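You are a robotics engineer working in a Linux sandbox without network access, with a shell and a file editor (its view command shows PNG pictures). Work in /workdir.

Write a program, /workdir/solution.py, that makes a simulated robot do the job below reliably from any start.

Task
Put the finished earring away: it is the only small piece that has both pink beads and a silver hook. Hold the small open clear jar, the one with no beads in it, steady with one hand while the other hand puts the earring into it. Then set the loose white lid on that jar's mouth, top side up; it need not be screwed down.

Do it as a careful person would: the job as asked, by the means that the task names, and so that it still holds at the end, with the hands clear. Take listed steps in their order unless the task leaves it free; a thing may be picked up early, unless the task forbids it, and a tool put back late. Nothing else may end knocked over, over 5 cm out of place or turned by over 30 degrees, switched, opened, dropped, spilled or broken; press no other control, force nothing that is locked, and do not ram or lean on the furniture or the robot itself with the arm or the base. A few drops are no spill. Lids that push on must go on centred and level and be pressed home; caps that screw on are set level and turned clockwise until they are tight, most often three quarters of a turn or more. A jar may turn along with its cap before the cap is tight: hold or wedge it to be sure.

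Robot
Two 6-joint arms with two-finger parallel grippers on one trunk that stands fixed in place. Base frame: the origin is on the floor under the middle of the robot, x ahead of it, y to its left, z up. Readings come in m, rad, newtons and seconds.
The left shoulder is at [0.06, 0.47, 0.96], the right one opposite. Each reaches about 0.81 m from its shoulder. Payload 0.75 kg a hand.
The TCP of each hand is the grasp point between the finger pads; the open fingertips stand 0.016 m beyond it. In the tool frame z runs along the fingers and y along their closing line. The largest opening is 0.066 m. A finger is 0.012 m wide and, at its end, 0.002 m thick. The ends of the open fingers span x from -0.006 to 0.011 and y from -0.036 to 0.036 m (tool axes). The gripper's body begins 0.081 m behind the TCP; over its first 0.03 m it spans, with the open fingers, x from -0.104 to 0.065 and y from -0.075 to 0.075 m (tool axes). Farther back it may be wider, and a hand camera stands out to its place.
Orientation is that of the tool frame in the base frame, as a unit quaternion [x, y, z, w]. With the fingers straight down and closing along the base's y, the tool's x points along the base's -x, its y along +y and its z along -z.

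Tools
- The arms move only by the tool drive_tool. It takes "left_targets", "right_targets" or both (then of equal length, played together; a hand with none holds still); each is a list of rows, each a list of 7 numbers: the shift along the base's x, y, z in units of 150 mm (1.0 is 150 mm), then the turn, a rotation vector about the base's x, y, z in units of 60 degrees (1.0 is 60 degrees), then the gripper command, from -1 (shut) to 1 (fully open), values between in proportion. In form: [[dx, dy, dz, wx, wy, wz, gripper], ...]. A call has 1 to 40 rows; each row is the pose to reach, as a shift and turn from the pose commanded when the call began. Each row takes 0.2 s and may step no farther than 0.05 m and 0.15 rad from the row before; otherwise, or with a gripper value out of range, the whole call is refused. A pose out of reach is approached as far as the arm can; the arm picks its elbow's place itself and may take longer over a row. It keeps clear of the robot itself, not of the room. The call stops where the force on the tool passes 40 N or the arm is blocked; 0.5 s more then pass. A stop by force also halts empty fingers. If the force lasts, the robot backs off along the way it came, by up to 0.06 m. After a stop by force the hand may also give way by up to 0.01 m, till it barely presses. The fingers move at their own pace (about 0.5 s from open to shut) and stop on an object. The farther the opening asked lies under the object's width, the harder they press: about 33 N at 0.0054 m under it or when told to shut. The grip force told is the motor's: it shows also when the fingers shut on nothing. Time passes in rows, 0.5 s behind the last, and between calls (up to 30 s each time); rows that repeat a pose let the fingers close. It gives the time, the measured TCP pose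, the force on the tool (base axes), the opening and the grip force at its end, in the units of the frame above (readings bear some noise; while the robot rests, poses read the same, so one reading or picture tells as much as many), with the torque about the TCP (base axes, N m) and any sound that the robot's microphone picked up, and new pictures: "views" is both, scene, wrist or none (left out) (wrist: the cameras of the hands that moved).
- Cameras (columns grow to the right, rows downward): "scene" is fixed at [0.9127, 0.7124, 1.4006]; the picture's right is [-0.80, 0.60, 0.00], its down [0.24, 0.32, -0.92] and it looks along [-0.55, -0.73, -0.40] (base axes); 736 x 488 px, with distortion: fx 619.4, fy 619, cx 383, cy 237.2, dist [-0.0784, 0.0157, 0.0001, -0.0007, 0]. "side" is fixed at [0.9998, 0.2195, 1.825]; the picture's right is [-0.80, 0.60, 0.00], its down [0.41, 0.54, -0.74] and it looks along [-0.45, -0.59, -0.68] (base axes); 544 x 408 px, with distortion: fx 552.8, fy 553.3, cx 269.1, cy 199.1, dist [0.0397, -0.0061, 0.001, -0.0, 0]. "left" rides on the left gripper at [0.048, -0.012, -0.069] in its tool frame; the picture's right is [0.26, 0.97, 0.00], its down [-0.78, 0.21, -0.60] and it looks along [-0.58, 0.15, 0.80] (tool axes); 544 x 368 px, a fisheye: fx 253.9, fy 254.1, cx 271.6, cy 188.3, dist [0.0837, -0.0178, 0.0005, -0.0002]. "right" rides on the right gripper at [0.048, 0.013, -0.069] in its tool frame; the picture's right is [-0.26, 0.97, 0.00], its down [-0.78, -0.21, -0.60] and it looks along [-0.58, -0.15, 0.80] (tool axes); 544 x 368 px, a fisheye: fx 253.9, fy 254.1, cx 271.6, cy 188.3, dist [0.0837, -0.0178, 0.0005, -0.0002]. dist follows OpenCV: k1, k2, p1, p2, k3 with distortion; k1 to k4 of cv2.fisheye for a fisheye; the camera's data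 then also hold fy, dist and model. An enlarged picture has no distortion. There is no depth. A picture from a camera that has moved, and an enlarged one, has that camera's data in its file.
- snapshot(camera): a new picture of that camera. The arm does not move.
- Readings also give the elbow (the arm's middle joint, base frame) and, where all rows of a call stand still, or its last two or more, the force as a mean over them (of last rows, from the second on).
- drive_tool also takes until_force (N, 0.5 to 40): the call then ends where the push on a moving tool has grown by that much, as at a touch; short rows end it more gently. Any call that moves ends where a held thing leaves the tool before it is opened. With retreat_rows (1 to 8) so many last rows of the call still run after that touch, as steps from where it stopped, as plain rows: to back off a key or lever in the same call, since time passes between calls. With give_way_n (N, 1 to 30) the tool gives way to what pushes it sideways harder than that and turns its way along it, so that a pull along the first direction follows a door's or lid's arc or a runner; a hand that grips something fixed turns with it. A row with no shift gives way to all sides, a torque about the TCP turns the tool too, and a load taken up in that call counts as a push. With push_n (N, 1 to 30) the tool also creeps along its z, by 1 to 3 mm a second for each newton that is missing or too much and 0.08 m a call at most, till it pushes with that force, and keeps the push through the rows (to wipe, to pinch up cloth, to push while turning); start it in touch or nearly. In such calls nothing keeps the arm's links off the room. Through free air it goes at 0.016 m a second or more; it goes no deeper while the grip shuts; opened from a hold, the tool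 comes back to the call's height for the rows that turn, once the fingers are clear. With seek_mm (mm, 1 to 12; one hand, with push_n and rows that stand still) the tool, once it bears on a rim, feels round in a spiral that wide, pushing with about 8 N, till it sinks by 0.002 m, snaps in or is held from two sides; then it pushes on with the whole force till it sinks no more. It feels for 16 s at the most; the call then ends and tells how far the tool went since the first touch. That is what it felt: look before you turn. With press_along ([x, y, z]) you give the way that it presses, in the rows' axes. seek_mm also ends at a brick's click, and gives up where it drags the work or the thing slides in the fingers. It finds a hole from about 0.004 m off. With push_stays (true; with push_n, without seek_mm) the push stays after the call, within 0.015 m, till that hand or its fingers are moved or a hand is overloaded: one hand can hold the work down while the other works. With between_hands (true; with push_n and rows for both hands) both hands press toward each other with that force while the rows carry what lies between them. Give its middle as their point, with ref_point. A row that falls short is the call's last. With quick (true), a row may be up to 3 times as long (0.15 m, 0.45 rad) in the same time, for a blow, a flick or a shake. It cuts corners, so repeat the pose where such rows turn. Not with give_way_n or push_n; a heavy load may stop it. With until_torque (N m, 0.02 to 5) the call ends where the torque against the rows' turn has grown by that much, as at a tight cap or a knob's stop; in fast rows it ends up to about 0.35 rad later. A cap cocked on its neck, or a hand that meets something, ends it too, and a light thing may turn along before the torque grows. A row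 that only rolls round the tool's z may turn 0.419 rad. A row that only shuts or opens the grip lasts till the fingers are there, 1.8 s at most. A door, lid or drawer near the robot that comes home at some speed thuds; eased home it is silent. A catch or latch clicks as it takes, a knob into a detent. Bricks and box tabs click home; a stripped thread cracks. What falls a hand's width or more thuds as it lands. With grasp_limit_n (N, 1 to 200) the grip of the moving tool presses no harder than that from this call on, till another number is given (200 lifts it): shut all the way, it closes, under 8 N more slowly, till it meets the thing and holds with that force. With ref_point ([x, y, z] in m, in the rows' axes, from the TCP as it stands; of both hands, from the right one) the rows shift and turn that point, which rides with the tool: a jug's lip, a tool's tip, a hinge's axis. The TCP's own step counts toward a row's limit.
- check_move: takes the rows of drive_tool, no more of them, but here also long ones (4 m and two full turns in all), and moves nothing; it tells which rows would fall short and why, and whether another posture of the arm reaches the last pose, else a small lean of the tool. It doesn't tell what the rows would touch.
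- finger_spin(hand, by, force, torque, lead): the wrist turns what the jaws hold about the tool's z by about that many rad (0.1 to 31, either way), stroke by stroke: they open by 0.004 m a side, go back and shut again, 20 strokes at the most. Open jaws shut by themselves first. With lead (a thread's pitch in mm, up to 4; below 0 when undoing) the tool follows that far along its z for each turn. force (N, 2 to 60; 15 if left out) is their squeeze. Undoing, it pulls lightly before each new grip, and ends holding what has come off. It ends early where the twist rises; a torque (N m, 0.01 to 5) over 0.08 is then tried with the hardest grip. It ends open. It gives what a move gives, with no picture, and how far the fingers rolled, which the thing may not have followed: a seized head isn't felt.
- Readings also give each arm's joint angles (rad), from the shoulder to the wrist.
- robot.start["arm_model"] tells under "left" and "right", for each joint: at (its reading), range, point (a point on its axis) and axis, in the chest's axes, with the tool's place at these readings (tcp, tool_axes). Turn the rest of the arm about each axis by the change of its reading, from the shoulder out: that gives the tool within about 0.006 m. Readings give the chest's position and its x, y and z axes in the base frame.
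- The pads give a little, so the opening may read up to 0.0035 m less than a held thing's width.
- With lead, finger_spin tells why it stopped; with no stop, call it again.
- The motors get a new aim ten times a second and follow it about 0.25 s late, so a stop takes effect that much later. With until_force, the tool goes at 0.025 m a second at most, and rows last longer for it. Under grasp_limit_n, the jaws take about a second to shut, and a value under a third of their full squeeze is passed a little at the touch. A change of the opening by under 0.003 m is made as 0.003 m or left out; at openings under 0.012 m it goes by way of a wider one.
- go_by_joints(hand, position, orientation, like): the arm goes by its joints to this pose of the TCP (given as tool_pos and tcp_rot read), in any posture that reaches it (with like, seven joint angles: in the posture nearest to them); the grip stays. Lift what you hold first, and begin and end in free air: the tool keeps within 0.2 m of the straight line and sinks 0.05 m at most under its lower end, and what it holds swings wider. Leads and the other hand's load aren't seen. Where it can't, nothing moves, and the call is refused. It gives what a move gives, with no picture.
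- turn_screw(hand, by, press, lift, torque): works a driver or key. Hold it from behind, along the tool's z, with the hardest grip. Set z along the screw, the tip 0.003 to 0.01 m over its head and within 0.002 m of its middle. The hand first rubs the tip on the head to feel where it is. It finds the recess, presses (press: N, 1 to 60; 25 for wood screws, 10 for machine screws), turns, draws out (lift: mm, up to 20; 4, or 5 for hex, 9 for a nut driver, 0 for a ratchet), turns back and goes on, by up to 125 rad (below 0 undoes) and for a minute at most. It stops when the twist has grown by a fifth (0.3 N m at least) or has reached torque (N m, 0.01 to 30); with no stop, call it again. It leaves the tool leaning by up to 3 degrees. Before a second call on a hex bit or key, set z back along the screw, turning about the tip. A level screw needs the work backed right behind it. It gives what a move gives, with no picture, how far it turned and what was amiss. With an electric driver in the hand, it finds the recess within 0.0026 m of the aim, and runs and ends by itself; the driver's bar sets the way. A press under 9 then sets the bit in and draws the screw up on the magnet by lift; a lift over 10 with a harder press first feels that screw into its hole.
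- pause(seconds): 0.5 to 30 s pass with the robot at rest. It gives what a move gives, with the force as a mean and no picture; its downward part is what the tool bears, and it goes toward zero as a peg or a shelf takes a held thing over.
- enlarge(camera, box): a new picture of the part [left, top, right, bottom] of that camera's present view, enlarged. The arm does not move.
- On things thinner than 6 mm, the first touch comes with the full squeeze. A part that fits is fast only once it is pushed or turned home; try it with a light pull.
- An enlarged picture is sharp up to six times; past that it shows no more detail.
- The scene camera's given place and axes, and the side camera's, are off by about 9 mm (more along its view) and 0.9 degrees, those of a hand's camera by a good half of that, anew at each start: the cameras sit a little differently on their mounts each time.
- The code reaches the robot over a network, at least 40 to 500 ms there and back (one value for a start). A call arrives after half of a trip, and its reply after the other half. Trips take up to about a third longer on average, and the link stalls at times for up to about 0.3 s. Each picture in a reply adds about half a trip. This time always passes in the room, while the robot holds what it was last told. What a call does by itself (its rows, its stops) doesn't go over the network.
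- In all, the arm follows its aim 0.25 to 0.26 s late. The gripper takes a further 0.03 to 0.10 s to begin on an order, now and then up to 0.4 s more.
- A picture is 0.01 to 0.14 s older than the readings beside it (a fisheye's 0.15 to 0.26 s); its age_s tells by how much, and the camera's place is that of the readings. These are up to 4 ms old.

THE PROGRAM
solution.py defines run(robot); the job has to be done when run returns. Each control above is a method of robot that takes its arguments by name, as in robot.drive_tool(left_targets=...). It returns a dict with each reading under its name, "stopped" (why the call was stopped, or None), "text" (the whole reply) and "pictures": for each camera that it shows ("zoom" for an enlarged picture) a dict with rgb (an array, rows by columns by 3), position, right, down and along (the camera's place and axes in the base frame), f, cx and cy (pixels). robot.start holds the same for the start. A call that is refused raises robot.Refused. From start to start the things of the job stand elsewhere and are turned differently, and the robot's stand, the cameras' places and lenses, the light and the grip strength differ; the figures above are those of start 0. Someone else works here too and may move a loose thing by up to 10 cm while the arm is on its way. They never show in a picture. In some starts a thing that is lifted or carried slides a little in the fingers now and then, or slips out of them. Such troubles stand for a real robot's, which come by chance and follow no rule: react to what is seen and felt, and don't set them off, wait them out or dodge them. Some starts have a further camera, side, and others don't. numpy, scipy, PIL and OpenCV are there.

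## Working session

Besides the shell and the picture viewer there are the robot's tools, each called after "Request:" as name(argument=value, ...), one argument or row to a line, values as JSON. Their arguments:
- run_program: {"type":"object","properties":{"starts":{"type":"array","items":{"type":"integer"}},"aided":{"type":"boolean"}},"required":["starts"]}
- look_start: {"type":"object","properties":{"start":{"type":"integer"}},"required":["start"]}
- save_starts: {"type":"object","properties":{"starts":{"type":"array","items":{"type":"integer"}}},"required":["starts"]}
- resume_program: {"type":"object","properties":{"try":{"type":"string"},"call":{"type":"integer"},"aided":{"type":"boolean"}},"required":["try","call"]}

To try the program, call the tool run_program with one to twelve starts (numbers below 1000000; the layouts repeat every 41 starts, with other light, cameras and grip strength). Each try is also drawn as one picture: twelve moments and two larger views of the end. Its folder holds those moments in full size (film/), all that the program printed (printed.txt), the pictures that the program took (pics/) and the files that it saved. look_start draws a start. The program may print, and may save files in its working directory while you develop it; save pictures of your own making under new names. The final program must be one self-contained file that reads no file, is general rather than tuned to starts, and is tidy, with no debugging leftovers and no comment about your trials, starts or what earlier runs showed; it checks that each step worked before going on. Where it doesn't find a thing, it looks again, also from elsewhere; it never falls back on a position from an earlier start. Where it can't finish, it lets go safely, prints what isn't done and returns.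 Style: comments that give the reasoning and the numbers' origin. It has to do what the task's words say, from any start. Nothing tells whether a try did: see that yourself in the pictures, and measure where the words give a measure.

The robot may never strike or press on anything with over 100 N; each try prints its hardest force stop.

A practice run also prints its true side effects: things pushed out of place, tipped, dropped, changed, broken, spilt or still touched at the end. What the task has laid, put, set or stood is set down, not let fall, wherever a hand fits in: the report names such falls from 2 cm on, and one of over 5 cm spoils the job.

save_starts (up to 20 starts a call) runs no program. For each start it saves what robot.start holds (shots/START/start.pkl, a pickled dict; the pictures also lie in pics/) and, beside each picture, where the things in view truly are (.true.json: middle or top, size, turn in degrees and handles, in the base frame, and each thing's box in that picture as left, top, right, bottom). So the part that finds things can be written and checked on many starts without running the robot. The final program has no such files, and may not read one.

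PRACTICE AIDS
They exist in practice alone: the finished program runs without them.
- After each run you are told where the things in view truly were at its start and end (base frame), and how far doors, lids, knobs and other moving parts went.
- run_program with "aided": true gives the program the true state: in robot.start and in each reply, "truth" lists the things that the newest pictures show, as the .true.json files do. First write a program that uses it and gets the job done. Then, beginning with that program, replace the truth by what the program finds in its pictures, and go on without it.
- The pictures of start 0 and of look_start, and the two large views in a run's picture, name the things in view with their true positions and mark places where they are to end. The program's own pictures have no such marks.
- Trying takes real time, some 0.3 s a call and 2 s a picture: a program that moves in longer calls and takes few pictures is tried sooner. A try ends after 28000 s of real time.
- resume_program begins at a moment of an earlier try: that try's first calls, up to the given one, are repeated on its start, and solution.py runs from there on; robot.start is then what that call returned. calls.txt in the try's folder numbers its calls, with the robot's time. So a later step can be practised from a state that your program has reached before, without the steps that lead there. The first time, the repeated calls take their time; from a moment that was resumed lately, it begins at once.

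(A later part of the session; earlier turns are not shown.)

Request:
run_program(
  starts=[314,315,316,317,318,319,320,321,322,323,324,325],
)

```text
start 314: the program ran to its end; ended at 320 s after 140 calls; force stops 0; side effects: none; picture: runs/063_start314/film.png
truly, at the start (base frame, m): spare bead jar middle [0.483, -0.119, 0.789], turned -6.0 degrees; bead earring middle [0.476, -0.173, 0.761], turned 93.0 degrees; jar lid middle [0.43, 0.07, 0.766], turned -90.0 degrees; bead drop middle [0.491, -0.17, 0.763], turned to -60.6 degrees (shut -125.0, open 125.0); round-nose pliers handle middle [0.532, -0.155, 0.766], turned to -0.0 degrees (shut 0.0, open 15.0); round-nose pliers middle [0.557, -0.151, 0.766], turned -90.0 degrees; sorting dish middle [0.6, -0.3, 0.772], turned -90.0 degrees; head pin middle [0.568, 0.164, 0.761], turned 160.0 degrees; ear hook middle [0.592, 0.105, 0.761], turned -35.0 degrees; ear hook middle [0.605, 0.026, 0.761], turned -29.0 degrees
truly, at the end (base frame, m): spare bead jar middle [0.387, 0.004, 0.789], turned 3.0 degrees; bead earring middle [0.384, 0.008, 0.765], turned -102.0 degrees; jar lid middle [0.387, 0.004, 0.818], turned -89.0 degrees; kitchen scale tare button middle [0.524, 0.515, 0.779], slid to -0.0 (shut 0.0, open 0.002); sorting dish middle [0.58, 0.28, 0.772], turned -90.0 degrees; sorting dish middle [0.6, -0.3, 0.772], turned -90.0 degrees; brass bangle middle [0.62, -0.47, 0.762], turned -90.0 degrees; sponge middle [0.58, -0.58, 0.776]; round-nose pliers handle middle [0.532, -0.155, 0.766], turned to -0.0 degrees (shut 0.0, open 15.0); steel bangle middle [0.65, -0.385, 0.762], turned -90.0 degrees; round-nose pliers middle [0.557, -0.151, 0.766], turned -90.0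 degrees; kitchen scale middle [0.61, 0.57, 0.769], turned -90.0 degrees; sorting dish middle [0.66, 0.37, 0.772], turned -90.0 degrees; head pin middle [0.568, 0.164, 0.761], turned 160.0 degrees; head pin middle [0.581, 0.164, 0.761], turned 174.0 degrees; head pin middle [0.585, 0.166, 0.761], turned 178.0 degrees
truly, parts that move: bead drop turns from -125 (shut) to 125 (open) degrees: -60.6 at the start, -122.8 to -13.8 on the way, -122.8 at the end; round-nose pliers handle turns from 0 (shut) to 15 (open) degrees: -0 at the start, -0 to -0 on the way, -0 at the end; flat-nose pliers handle turns from 0 (shut) to 24 (open) degrees: -0 at the start, -0 to -0 on the way, -0 at the end; kitchen scale tare button slides from 0 (shut) to 2 (open) mm: -0 at the start, -0 to -0 on the way, -0 at the end
stow_earring: the jar is not where it was

start 315: the program ran to its end; ended at 240 s after 99 calls; force stops 0; side effects: none; picture: runs/063_start315/film.png
truly, at the start (base frame, m): spare bead jar middle [0.476, -0.03, 0.789], turned 163.0 degrees; bead earring middle [0.508, -0.191, 0.761], turned 24.0 degrees; jar lid middle [0.43, 0.17, 0.766], turned -90.0 degrees; bead drop middle [0.517, -0.205, 0.763], turned to -60.6 degrees (shut -125.0, open 125.0); round-nose pliers handle middle [0.532, -0.055, 0.766], turned to -0.0 degrees (shut 0.0, open 15.0); round-nose pliers middle [0.557, -0.051, 0.766], turned -90.0 degrees; sorting dish middle [0.6, -0.2, 0.772], turned -90.0 degrees
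truly, at the end (base frame, m): spare bead jar middle [0.472, -0.033, 0.789], turned 164.0 degrees; bead earring middle [0.468, -0.035, 0.765], turned 141.0 degrees; jar lid middle [0.472, -0.033, 0.818], turned 176.0 degrees; sorting dish middle [0.58, 0.38, 0.772], turned -90.0 degrees; sponge middle [0.58, -0.48, 0.776]; brass bangle middle [0.62, -0.37, 0.762], turned -90.0 degrees; head pin middle [0.593, 0.264, 0.761], turned -174.0 degrees; sorting dish middle [0.6, -0.2, 0.772], turned -90.0 degrees; water jug middle [0.63, -0.625, 0.832], turned -70.0 degrees; sorting dish middle [0.66, 0.47, 0.772], turned -90.0 degrees; steel bangle middle [0.65, -0.285, 0.762], turned -90.0 degrees
truly, parts that move: bead drop turns from -125 (shut) to 125 (open) degrees: -60.6 at the start, -118.6 to -8.7 on the way, -118.6 at the end; round-nose pliers handle turns from 0 (shut) to 15 (open) degrees: -0 at the start, -0 to -0 on the way, -0 at the end; flat-nose pliers handle turns from 0 (shut) to 24 (open) degrees: -0 at the start, -0 to -0 on the way, -0 at the end; hook eye turns from 0 (shut) to 70 (open) degrees: -0 at the start, -0 to -0 on the way, -0 at the end; hook eye turns from 0 (shut) to 70 (open) degrees: -0 at the start, -0 to -0 on the way, -0 at the end; hook eye turns from 0 (shut) to 70 (open) degrees: -0 at the start, -0 to -0 on the way, -0 at the end

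start 316: the program ran to its end; ended at 213 s after 100 calls; force stops 0; side effects: none; picture: runs/063_start316/film.png
truly, at the start (base frame, m): spare bead jar middle [0.337, 0.024, 0.789], turned 119.0 degrees; bead earring middle [0.41, -0.155, 0.761], turned -83.0 degrees; jar lid middle [0.43, 0.17, 0.766], turned -90.0 degrees; bead drop middle [0.394, -0.16, 0.763], turned to -60.6 degrees (shut -125.0, open 125.0); round-nose pliers handle middle [0.532, -0.055, 0.766], turned to -0.0 degrees (shut 0.0, open 15.0); round-nose pliers middle [0.557, -0.052, 0.766], turned -90.0 degrees; sorting dish middle [0.6, -0.2, 0.772], turned -90.0 degrees; ear hook middle [0.621, 0.1, 0.761], turned -5.0 degrees; bead link middle [0.622, 0.113, 0.763], turned 66.0 degrees; ear hook middle [0.62, 0.095, 0.761], turned -92.0 degrees; ear hook middle [0.621, 0.069, 0.761], turned 9.0 degrees; ear hook middle [0.633, 0.187, 0.761], turned -151.0 degrees; ear hook middle [0.62, 0.069, 0.761], turned -166.0 degrees; sorting dish middle [0.58, 0.38, 0.772], turned -90.0 degrees; bead link middle [0.678, 0.159, 0.763], turned 145.0 degrees; steel bangle middle [0.65, -0.285, 0.762], turned -90.0 degrees
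truly, at the end (base frame, m): spare bead jar middle [0.349, 0.029, 0.789], turned 118.0 degrees; bead earring middle [0.343, 0.025, 0.765], turned 94.0 degrees; jar lid middle [0.349, 0.029, 0.818], turned -108.0 degrees; sorting dish middle [0.58, 0.38, 0.772], turned -90.0 degrees; sponge middle [0.58, -0.48, 0.776]; brass bangle middle [0.62, -0.37, 0.762], turned -90.0 degrees; sorting dish middle [0.6, -0.2, 0.772], turned -90.0 degrees; water jug middle [0.63, -0.625, 0.832], turned -70.0 degrees; sorting dish middle [0.66, 0.47, 0.772], turned -90.0 degrees; steel bangle middle [0.65, -0.285, 0.762], turned -90.0 degrees
truly, parts that move: bead drop turns from -125 (shut) to 125 (open) degrees: -60.6 at the start, -125 to -11.5 on the way, -124.9 at the end; round-nose pliers handle turns from 0 (shut) to 15 (open) degrees: -0 at the start, -0 to -0 on the way, -0 at the end; flat-nose pliers handle turns from 0 (shut) to 24 (open) degrees: -0 at the start, -0 to -0 on the way, -0 at the end; kitchen scale tare button slides from 0 (shut) to 2 (open) mm: -0 at the start, -0 to -0 on the way, -0 at the end

start 317: the program ran to its end; ended at 307 s after 131 calls; force stops 0; side effects: none; picture: runs/063_start317/film.png
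truly, at the start (base frame, m): spare bead jar middle [0.381, -0.13, 0.789], turned -156.0 degrees; jar lid middle [0.38, 0.07, 0.766], turned -90.0 degrees; bead drop middle [0.434, -0.162, 0.763], turned to -60.6 degrees (shut -125.0, open 125.0); round-nose pliers handle middle [0.482, -0.155, 0.766], turned to -0.0 degrees (shut 0.0, open 15.0); sorting dish middle [0.55, -0.3, 0.772], turned -90.0 degrees; round-nose pliers middle [0.507, -0.151, 0.766], turned -90.0 degrees; steel bangle middle [0.6, -0.385, 0.762], turned -90.0 degrees; brass bangle middle [0.57, -0.47, 0.762], turned -90.0 degrees; ear hook middle [0.555, 0.026, 0.761], turned -29.0 degrees; ear hook middle [0.542, 0.105, 0.761], turned -35.0 degrees; ear hook middle [0.57, -0.005, 0.761], turned -92.0 degrees; bead link middle [0.572, 0.013, 0.763], turned 66.0 degrees; heart charm middle [0.7, -0.222, 0.77], turned 20.0 degrees; ear hook middle [0.583, 0.087, 0.761], turned -151.0 degrees; heart charm middle [0.703, -0.172, 0.77], turned 25.0 degrees; ear hook middle [0.587, 0.091, 0.761], turned -1.0 degrees
truly, at the end (base frame, m): spare bead jar middle [0.398, -0.124, 0.789], turned -155.0 degrees; bead earring middle [0.393, -0.128, 0.765], turned 92.0 degrees; jar lid middle [0.398, -0.124, 0.818], turned -103.0 degrees; kitchen scale tare button middle [0.474, 0.515, 0.779], slid to -0.0 (shut 0.0, open 0.002); sorting dish middle [0.53, 0.28, 0.772], turned -90.0 degrees; sorting dish middle [0.55, -0.3, 0.772], turned -90.0 degrees; bead drop middle [0.385, -0.129, 0.767], turned to -125.0 degrees (shut -125.0, open 125.0); brass bangle middle [0.57, -0.47, 0.762], turned -90.0 degrees; sponge middle [0.53, -0.58, 0.776]; sorting dish middle [0.61, 0.37, 0.772], turned -90.0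 degrees; round-nose pliers handle middle [0.482, -0.155, 0.766], turned to -0.0 degrees (shut 0.0, open 15.0); steel bangle middle [0.6, -0.385, 0.762], turned -90.0 degrees; kitchen scale middle [0.56, 0.57, 0.769], turned -90.0 degrees; round-nose pliers middle [0.507, -0.151, 0.766], turned -90.0 degrees; head pin middle [0.518, 0.164, 0.761], turned 160.0 degrees; head pin middle [0.526, 0.163, 0.761], turned 169.0 degrees
truly, parts that move: bead drop turns from -125 (shut) to 125 (open) degrees: -60.6 at the start, -125 to -18.4 on the way, -125 at the end; round-nose pliers handle turns from 0 (shut) to 15 (open) degrees: -0 at the start, -0 to -0 on the way, -0 at the end; kitchen scale tare button slides from 0 (shut) to 2 (open) mm: -0 at the start, -0 to -0 on the way, -0 at the end; hook eye turns from 0 (shut) to 70 (open) degrees: -0 at the start, -0 to -0 on the way, -0 at the end; hook eye turns from 0 (shut) to 70 (open) degrees: -0 at the start, -0 to -0 on the way, -0 at the end; hook eye turns from 0 (shut) to 70 (open) degrees: -0 at the start, -0 to -0 on the way, -0 at the end; hook eye turns from 0 (shut) to 70 (open) degrees: -0 at the start, -0 to -0 on the way, -0 at the end; hook eye turns from 0 (shut) to 70 (open) degrees: -0 at the start, -0 to -0 on the way, -0 at the end

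start 318: the program ran to its end; ended at 286 s after 113 calls; force stops 0; side effects: none; picture: runs/063_start318/film.png
truly, at the start (base frame, m): spare bead jar middle [0.472, -0.056, 0.789], turned -86.0 degrees; bead earring middle [0.403, -0.062, 0.761], turned 142.0 degrees; jar lid middle [0.43, 0.12, 0.766], turned -90.0 degrees; bead drop middle [0.411, -0.048, 0.763], turned to -60.6 degrees (shut -125.0, open 125.0); bead link middle [0.622, 0.063, 0.763], turned 66.0 degrees; ear hook middle [0.62, 0.045, 0.761], turned -92.0 degrees; sorting dish middle [0.58, 0.33, 0.772], turned -90.0 degrees; ear hook middle [0.621, 0.019, 0.761], turned 9.0 degrees; round-nose pliers handle middle [0.532, -0.105, 0.766], turned to -0.0 degrees (shut 0.0, open 15.0); ear hook middle [0.62, 0.019, 0.761], turned -166.0 degrees; round-nose pliers middle [0.557, -0.102, 0.766], turned -90.0 degrees; bead link middle [0.678, 0.109, 0.763], turned 145.0 degrees; bead link middle [0.681, 0.095, 0.763], turned 101.0 degrees; bead link middle [0.686, 0.086, 0.763], turned 51.0 degrees; bead link middle [0.693, 0.095, 0.764], turned 117.0 degrees; bead link middle [0.694, 0.104, 0.763], turned 134.0 degrees
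truly, at the end (base frame, m): spare bead jar middle [0.507, 0.021, 0.789], turned -83.0 degrees; bead earring middle [0.505, 0.025, 0.765], turned -139.0 degrees; jar lid middle [0.507, 0.021, 0.818], turned -139.0 degrees; kitchen scale tare button middle [0.524, 0.565, 0.779], slid to -0.0 (shut 0.0, open 0.002); sorting dish middle [0.58, 0.33, 0.772], turned -90.0 degrees; sponge middle [0.58, -0.53, 0.776]; brass bangle middle [0.62, -0.42, 0.762], turned -90.0 degrees; sorting dish middle [0.6, -0.25, 0.772], turned -90.0 degrees; steel bangle middle [0.65, -0.335, 0.762], turned -90.0 degrees; sorting dish middle [0.66, 0.42, 0.772], turned -90.0 degrees; round-nose pliers handle middle [0.532, -0.105, 0.766], turned to -0.0 degrees (shut 0.0, open 15.0); kitchen scale middle [0.61, 0.62, 0.769], turned -90.0 degrees; round-nose pliers middle [0.557, -0.102, 0.766], turned -90.0 degrees
truly, parts that move: bead drop turns from -125 (shut) to 125 (open) degrees: -60.6 at the start, -125 to -12.6 on the way, -124.8 at the end; round-nose pliers handle turns from 0 (shut) to 15 (open) degrees: -0 at the start, -0 to -0 on the way, -0 at the end; flat-nose pliers handle turns from 0 (shut) to 24 (open) degrees: -0 at the start, -0 to -0 on the way, -0 at the end; hook eye turns from 0 (shut) to 70 (open) degrees: -0 at the start, -0 to -0 on the way, -0 at the end; hook eye turns from 0 (shut) to 70 (open) degrees: -0 at the start, -0 to -0 on the way, -0 at the end; hook eye turns from 0 (shut) to 70 (open) degrees: -0 at the start, -0 to -0 on the way, -0 at the end; hook eye turns from 0 (shut) to 70 (open) degrees: -0 at the start, -0 to -0 on the way, -0 at the end; hook eye turns from 0 (shut) to 70 (open) degrees: -0 at the start, -0 to -0 on the way,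 -0 at the end
stow_earring: the jar is not where it was

start 319: the program ran to its end; ended at 230 s after 101 calls; force stops 0; side effects: none; picture: runs/063_start319/film.png
truly, at the start (base frame, m): spare bead jar middle [0.508, 0.013, 0.789], turned -61.0 degrees; bead earring middle [0.314, -0.207, 0.761], turned -130.0 degrees; jar lid middle [0.43, 0.07, 0.766], turned -90.0 degrees; bead drop middle [0.3, -0.199, 0.763], turned to -60.6 degrees (shut -125.0, open 125.0); round-nose pliers handle middle [0.532, -0.155, 0.766], turned to -0.0 degrees (shut 0.0, open 15.0); round-nose pliers middle [0.557, -0.152, 0.766], turned -90.0 degrees; sorting dish middle [0.6, -0.3, 0.772], turned -90.0 degrees; ear hook middle [0.621, -0.031, 0.761], turned 9.0 degrees; ear hook middle [0.62, -0.031, 0.761], turned -166.0 degrees; ear hook middle [0.62, -0.005, 0.761], turned -92.0 degrees; ear hook middle [0.605, 0.026, 0.761], turned -29.0 degrees; ear hook middle [0.621, 0.0, 0.761], turned -5.0 degrees; bead link middle [0.622, 0.013, 0.763], turned 66.0 degrees
truly, at the end (base frame, m): spare bead jar middle [0.485, 0.062, 0.789], turned -55.0 degrees; bead earring middle [0.477, 0.061, 0.765], turned 39.0 degrees; jar lid middle [0.485, 0.062, 0.818], turned -84.0 degrees; kitchen scale tare button middle [0.524, 0.515, 0.779], slid to -0.0 (shut 0.0, open 0.002); sorting dish middle [0.58, 0.28, 0.772], turned -90.0 degrees; sorting dish middle [0.6, -0.3, 0.772], turned -90.0 degrees; brass bangle middle [0.62, -0.47, 0.762], turned -90.0 degrees; sponge middle [0.58, -0.58, 0.776]; round-nose pliers handle middle [0.532, -0.155, 0.766], turned to -0.0 degrees (shut 0.0, open 15.0); steel bangle middle [0.65, -0.385, 0.762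], turned -90.0 degrees; round-nose pliers middle [0.557, -0.152, 0.766], turned -90.0 degrees; sorting dish middle [0.66, 0.37, 0.772], turned -90.0 degrees; kitchen scale middle [0.61, 0.57, 0.769], turned -90.0 degrees; head pin middle [0.568, 0.164, 0.761], turned 160.0 degrees; head pin middle [0.572, 0.164, 0.761], turned 164.0 degrees; head pin middle [0.576, 0.163, 0.761], turned 169.0 degrees
truly, parts that move: bead drop turns from -125 (shut) to 125 (open) degrees: -60.6 at the start, -125 to -18.2 on the way, -125 at the end; round-nose pliers handle turns from 0 (shut) to 15 (open) degrees: -0 at the start, -0 to -0 on the way, -0 at the end; hook eye turns from 0 (shut) to 70 (open) degrees: -0 at the start, -0 to -0 on the way, -0 at the end; hook eye turns from 0 (shut) to 70 (open) degrees: -0 at the start, -0 to -0 on the way, -0 at the end; hook eye turns from 0 (shut) to 70 (open) degrees: -0 at the start, -0 to -0 on the way, -0 at the end; pin end turns from 0 (shut) to 85 (open) degrees: -0 at the start, -0 to -0 on the way, -0 at the end; pin end turns from 0 (shut) to 85 (open) degrees: -0 at the start, -0 to -0 on the way, -0 at the end; hook eye turns from 0 (shut) to 70 (open) degrees: -0 at the start, -0 to -0 on the way, -0 at the end

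start 320: the program ran to its end; ended at 216 s after 102 calls; force stops 0; side effects: none; picture: runs/063_start320/film.png
truly, at the start (base frame, m): spare bead jar middle [0.322, 0.006, 0.789], turned 57.0 degrees; bead earring middle [0.315, -0.19, 0.761], turned -15.0 degrees; jar lid middle [0.38, 0.12, 0.766], turned -90.0 degrees; bead drop middle [0.313, -0.206, 0.763], turned to -60.6 degrees (shut -125.0, open 125.0); round-nose pliers handle middle [0.482, -0.105, 0.766], turned to -0.0 degrees (shut 0.0, open 15.0); round-nose pliers middle [0.507, -0.101, 0.766], turned -90.0 degrees; bead link middle [0.572, 0.063, 0.763], turned 66.0 degrees; sorting dish middle [0.55, -0.25, 0.772], turned -90.0 degrees; sorting dish middle [0.53, 0.33, 0.772], turned -90.0 degrees; steel bangle middle [0.6, -0.335, 0.762], turned -90.0 degrees; flat-nose pliers handle middle [0.684, -0.025, 0.764], turned to -0.0 degrees (shut 0.0, open 24.0)
truly, at the end (base frame, m): spare bead jar middle [0.316, -0.001, 0.789], turned 53.0 degrees; bead earring middle [0.311, -0.005, 0.765], turned 98.0 degrees; jar lid middle [0.316, -0.001, 0.818], turned -133.0 degrees; sorting dish middle [0.53, 0.33, 0.772], turned -90.0 degrees; kitchen scale tare button middle [0.474, 0.565, 0.779], slid to -0.0 (shut 0.0, open 0.002); sponge middle [0.53, -0.53, 0.776]; brass bangle middle [0.57, -0.42, 0.762], turned -90.0 degrees; sorting dish middle [0.55, -0.25, 0.772], turned -90.0 degrees; sorting dish middle [0.61, 0.42, 0.772], turned -90.0 degrees; steel bangle middle [0.6, -0.335, 0.762], turned -90.0 degrees; round-nose pliers handle middle [0.482, -0.105, 0.766], turned to -0.0 degrees (shut 0.0, open 15.0); kitchen scale middle [0.56, 0.62, 0.769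], turned -90.0 degrees; round-nose pliers middle [0.507, -0.101, 0.766], turned -90.0 degrees; water jug middle [0.58, -0.675, 0.832], turned -70.0 degrees
truly, parts that move: bead drop turns from -125 (shut) to 125 (open) degrees: -60.6 at the start, -125 to -12.3 on the way, -123.2 at the end; round-nose pliers handle turns from 0 (shut) to 15 (open) degrees: -0 at the start, -0 to -0 on the way, -0 at the end; flat-nose pliers handle turns from 0 (shut) to 24 (open) degrees: -0 at the start, -0 to -0 on the way, -0 at the end; kitchen scale tare button slides from 0 (shut) to 2 (open) mm: -0 at the start, -0 to -0 on the way, -0 at the end

start 321: the program ran to its end; ended at 261 s after 127 calls; force stops 0; side effects: none; picture: runs/063_start321/film.png
truly, at the start (base frame, m): spare bead jar middle [0.417, -0.09, 0.789], turned 92.0 degrees; bead earring middle [0.494, -0.079, 0.761], turned 178.0 degrees; jar lid middle [0.48, 0.12, 0.766], turned -90.0 degrees; bead drop middle [0.492, -0.063, 0.763], turned to -60.6 degrees (shut -125.0, open 125.0); round-nose pliers handle middle [0.582, -0.105, 0.766], turned to -0.0 degrees (shut 0.0, open 15.0); round-nose pliers middle [0.607, -0.102, 0.766], turned -90.0 degrees; ear hook middle [0.671, 0.05, 0.761], turned -5.0 degrees; bead link middle [0.672, 0.063, 0.763], turned 66.0 degrees; ear hook middle [0.67, 0.045, 0.761], turned -92.0 degrees; ear hook middle [0.671, 0.019, 0.761], turned 9.0 degrees; ear hook middle [0.67, 0.019, 0.761], turned -166.0 degrees; ear hook middle [0.687, 0.141, 0.761], turned -1.0 degrees
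truly, at the end (base frame, m): spare bead jar middle [0.383, -0.006, 0.789], turned 93.0 degrees; bead earring middle [0.382, -0.001, 0.765], turned -148.0 degrees; jar lid middle [0.383, -0.006, 0.818], turned -100.0 degrees; kitchen scale tare button middle [0.574, 0.565, 0.779], slid to -0.0 (shut 0.0, open 0.002); sorting dish middle [0.63, 0.33, 0.772], turned -90.0 degrees; sponge middle [0.63, -0.53, 0.776]; brass bangle middle [0.67, -0.42, 0.762], turned -90.0 degrees; sorting dish middle [0.65, -0.25, 0.772], turned -90.0 degrees
truly, parts that move: bead drop turns from -125 (shut) to 125 (open) degrees: -60.6 at the start, -125 to -17.3 on the way, -122.2 at the end; round-nose pliers handle turns from 0 (shut) to 15 (open) degrees: -0 at the start, -0 to -0 on the way, -0 at the end; pin end turns from 0 (shut) to 85 (open) degrees: -0 at the start, -0 to -0 on the way, -0 at the end; pin end turns from 0 (shut) to 85 (open) degrees: -0 at the start, -0 to -0 on the way, -0 at the end; pin end turns from 0 (shut) to 85 (open) degrees: -0 at the start, -0 to -0 on the way, -0 at the end; pin end turns from 0 (shut) to 85 (open) degrees: -0 at the start, -0 to -0 on the way, -0 at the end; kitchen scale tare button slides from 0 (shut) to 2 (open) mm: -0 at the start, -0 to -0 on the way, -0 at the end; flat-nose pliers handle turns from 0 (shut) to 24 (open) degrees: -0 at the start, -0 to -0 on the way, -0 at the end

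start 322: the program ran to its end; ended at 203 s after 96 calls; force stops 0; side effects: none; picture: runs/063_start322/film.png
truly, at the start (base frame, m): spare bead jar middle [0.36, 0.063, 0.789], turned -59.0 degrees; jar lid middle [0.43, 0.07, 0.766], turned -90.0 degrees; bead drop middle [0.422, -0.098, 0.763], turned to -60.6 degrees (shut -125.0, open 125.0); round-nose pliers handle middle [0.532, -0.155, 0.766], turned to -0.0 degrees (shut 0.0, open 15.0); round-nose pliers middle [0.557, -0.152, 0.766], turned -90.0 degrees; sorting dish middle [0.6, -0.3, 0.772], turned -90.0 degrees; bead link middle [0.622, 0.013, 0.763], turned 66.0 degrees
truly, at the end (base frame, m): spare bead jar middle [0.354, 0.059, 0.789], turned -59.0 degrees; bead earring middle [0.351, 0.05, 0.767], turned 103.0 degrees; jar lid middle [0.354, 0.059, 0.818], turned -44.0 degrees; kitchen scale tare button middle [0.524, 0.515, 0.779], slid to -0.0 (shut 0.0, open 0.002); sorting dish middle [0.58, 0.28, 0.772], turned -90.0 degrees; sorting dish middle [0.6, -0.3, 0.772], turned -90.0 degrees; brass bangle middle [0.62, -0.47, 0.762], turned -90.0 degrees; sponge middle [0.58, -0.58, 0.776]; round-nose pliers handle middle [0.532, -0.155, 0.766], turned to -0.0 degrees (shut 0.0, open 15.0); steel bangle middle [0.65, -0.385, 0.762], turned -90.0 degrees; round-nose pliers middle [0.557, -0.152, 0.766], turned -90.0 degrees; bead drop middle [0.338, 0.056, 0.772], turned to -28.8 degrees (shut -125.0, open 125.0); sorting dish middle [0.66, 0.37, 0.772], turned -90.0 degrees; kitchen scale middle [0.61, 0.57, 0.769], turned -90.0 degrees; head pin middle [0.576, 0.163, 0.761], turned 169.0 degrees; head pin middle [0.589, 0.163, 0.761], turned -178.0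 degrees
truly, parts that move: bead drop turns from -125 (shut) to 125 (open) degrees: -60.6 at the start, -76.9 to -12.6 on the way, -28.8 at the end; round-nose pliers handle turns from 0 (shut) to 15 (open) degrees: -0 at the start, -0 to -0 on the way, -0 at the end; flat-nose pliers handle turns from 0 (shut) to 24 (open) degrees: -0 at the start, -0 to -0 on the way, -0 at the end; kitchen scale tare button slides from 0 (shut) to 2 (open) mm: -0 at the start, -0 to -0 on the way, -0 at the end

start 323: the program ran to its end; ended at 304 s after 149 calls; force stops 0; side effects: none; picture: runs/063_start323/film.png
truly, at the start (base frame, m): spare bead jar middle [0.513, 0.065, 0.789], turned 111.0 degrees; bead earring middle [0.408, -0.159, 0.761], turned 149.0 degrees; jar lid middle [0.48, 0.22, 0.766], turned -90.0 degrees; bead drop middle [0.414, -0.144, 0.763], turned to -60.6 degrees (shut -125.0, open 125.0); round-nose pliers handle middle [0.582, -0.005, 0.766], turned to -0.0 degrees (shut 0.0, open 15.0); round-nose pliers middle [0.607, -0.001, 0.766], turned -90.0 degrees; sorting dish middle [0.65, -0.15, 0.772], turned -90.0 degrees
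truly, at the end (base frame, m): spare bead jar middle [0.513, 0.002, 0.789], turned 101.0 degrees; bead earring middle [0.509, -0.002, 0.765], turned 89.0 degrees; jar lid middle [0.513, 0.002, 0.818], turned 176.0 degrees; sponge middle [0.63, -0.43, 0.776]; sorting dish middle [0.63, 0.43, 0.772], turned -90.0 degrees; brass bangle middle [0.67, -0.32, 0.762], turned -90.0 degrees; kitchen scale tare button middle [0.574, 0.665, 0.779], slid to -0.0 (shut 0.0, open 0.002); water jug middle [0.68, -0.575, 0.832], turned -70.0 degrees
truly, parts that move: bead drop turns from -125 (shut) to 125 (open) degrees: -60.6 at the start, -125 to -15.2 on the way, -124.9 at the end; round-nose pliers handle turns from 0 (shut) to 15 (open) degrees: -0 at the start, -0 to -0 on the way, -0 at the end; flat-nose pliers handle turns from 0 (shut) to 24 (open) degrees: -0 at the start, -0 to -0 on the way, -0 at the end; hook eye turns from 0 (shut) to 70 (open) degrees: -0 at the start, -0 to -0 on the way, -0 at the end; kitchen scale tare button slides from 0 (shut) to 2 (open) mm: -0 at the start, -0 to -0 on the way, -0 at the end
stow_earring: the jar is not where it was

start 324: the program ran to its end; ended at 234 s after 113 calls; force stops 0; side effects: none; picture: runs/063_start324/film.png
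truly, at the start (base frame, m): spare bead jar middle [0.511, -0.057, 0.789], turned 116.0 degrees; bead earring middle [0.375, -0.144, 0.761], turned 66.0 degrees; jar lid middle [0.48, 0.12, 0.766], turned -90.0 degrees; bead drop middle [0.39, -0.148, 0.763], turned to -60.6 degrees (shut -125.0, open 125.0); round-nose pliers handle middle [0.582, -0.105, 0.766], turned to -0.0 degrees (shut 0.0, open 15.0); ear hook middle [0.655, 0.076, 0.761], turned -29.0 degrees; round-nose pliers middle [0.607, -0.101, 0.766], turned -90.0 degrees; ear hook middle [0.671, 0.05, 0.761], turned -5.0 degrees; bead link middle [0.672, 0.063, 0.763], turned 66.0 degrees; ear hook middle [0.67, 0.045, 0.761], turned -92.0 degrees; ear hook middle [0.671, 0.02, 0.761], turned 9.0 degrees; ear hook middle [0.67, 0.019, 0.761], turned -166.0 degrees; ear hook middle [0.683, 0.137, 0.761], turned -151.0 degrees; sorting dish middle [0.63, 0.33, 0.772], turned -90.0 degrees
truly, at the end (base frame, m): spare bead jar middle [0.507, -0.006, 0.789], turned 118.0 degrees; bead earring middle [0.501, -0.008, 0.765], turned 64.0 degrees; jar lid middle [0.507, -0.006, 0.818], turned -148.0 degrees; kitchen scale tare button middle [0.574, 0.565, 0.779], slid to -0.0 (shut 0.0, open 0.002); sorting dish middle [0.63, 0.33, 0.772], turned -90.0 degrees; sponge middle [0.63, -0.53, 0.776]; sorting dish middle [0.65, -0.25, 0.772], turned -90.0 degrees; head pin middle [0.622, 0.214, 0.761], turned 164.0 degrees
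truly, parts that move: bead drop turns from -125 (shut) to 125 (open) degrees: -60.6 at the start, -125 to 58.2 on the way, -124.9 at the end; round-nose pliers handle turns from 0 (shut) to 15 (open) degrees: -0 at the start, -0 to -0 on the way, -0 at the end; kitchen scale tare button slides from 0 (shut) to 2 (open) mm: -0 at the start, -0 to -0 on the way, -0 at the end; flat-nose pliers handle turns from 0 (shut) to 24 (open) degrees: -0 at the start, -0 to -0 on the way, -0 at the end; hook eye turns from 0 (shut) to 70 (open) degrees: -0 at the start, -0 to -0 on the way, -0 at the end; hook eye turns from 0 (shut) to 70 (open) degrees: -0 at the start, -0 to -0 on the way, -0 at the end; hook eye turns from 0 (shut) to 70 (open) degrees: -0 at the start, -0 to -0 on the way, -0 at the end

start 325: the program ran to its end; ended at 221 s after 93 calls; force stops 0; side effects: none; picture: runs/063_start325/film.png
truly, at the start (base frame, m): spare bead jar middle [0.352, -0.016, 0.789], turned -150.0 degrees; bead earring middle [0.335, -0.132, 0.761], turned 91.0 degrees; jar lid middle [0.43, 0.07, 0.766], turned -90.0 degrees; bead drop middle [0.351, -0.129, 0.763], turned to -60.6 degrees (shut -125.0, open 125.0); round-nose pliers handle middle [0.532, -0.155, 0.766], turned to -0.0 degrees (shut 0.0, open 15.0); round-nose pliers middle [0.557, -0.151, 0.766], turned -90.0 degrees; sorting dish middle [0.6, -0.3, 0.772], turned -90.0 degrees; sorting dish middle [0.58, 0.28, 0.772], turned -90.0 degrees; steel bangle middle [0.65, -0.385, 0.762], turned -90.0 degrees; brass bangle middle [0.62, -0.47, 0.762], turned -90.0 degrees; flat-nose pliers middle [0.739, -0.114, 0.765], turned -90.0 degrees; flat-nose pliers handle middle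 [0.734, -0.075, 0.764], turned to -0.0 degrees (shut 0.0, open 24.0); phone middle [0.772, -0.204, 0.764], turned -105.0 degrees
truly, at the end (base frame, m): spare bead jar middle [0.359, -0.012, 0.789], turned -149.0 degrees; bead earring middle [0.355, -0.015, 0.765], turned 102.0 degrees; jar lid middle [0.359, -0.012, 0.818], turned -99.0 degrees; kitchen scale tare button middle [0.524, 0.515, 0.779], slid to -0.0 (shut 0.0, open 0.002); sorting dish middle [0.58, 0.28, 0.772], turned -90.0 degrees; sorting dish middle [0.6, -0.3, 0.772], turned -90.0 degrees; brass bangle middle [0.62, -0.47, 0.762], turned -90.0 degrees; sponge middle [0.58, -0.58, 0.776]; round-nose pliers handle middle [0.532, -0.155, 0.766], turned to -0.0 degrees (shut 0.0, open 15.0); steel bangle middle [0.65, -0.385, 0.762], turned -90.0 degrees; round-nose pliers middle [0.557, -0.151, 0.766], turned -90.0 degrees; sorting dish middle [0.66, 0.37, 0.772], turned -90.0 degrees; kitchen scale middle [0.61, 0.57, 0.769], turned -90.0 degrees; head pin middle [0.568, 0.164, 0.761], turned 160.0 degrees; head pin middle [0.572, 0.164, 0.761], turned 164.0 degrees; head pin middle [0.576, 0.163, 0.761], turned 169.0 degrees
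truly, parts that move: bead drop turns from -125 (shut) to 125 (open) degrees: -60.6 at the start, -120.3 to -14.9 on the way, -119.3 at the end; round-nose pliers handle turns from 0 (shut) to 15 (open) degrees: -0 at the start, -0 to -0 on the way, -0 at the end; flat-nose pliers handle turns from 0 (shut) to 24 (open) degrees: -0 at the start, -0 to -0 on the way, -0 at the end; kitchen scale tare button slides from 0 (shut) to 2 (open) mm: -0 at the start, -0 to -0 on the way, -0 at the end; hook eye turns from 0 (shut) to 70 (open) degrees: -0 at the start, -0 to -0 on the way, -0 at the end
```

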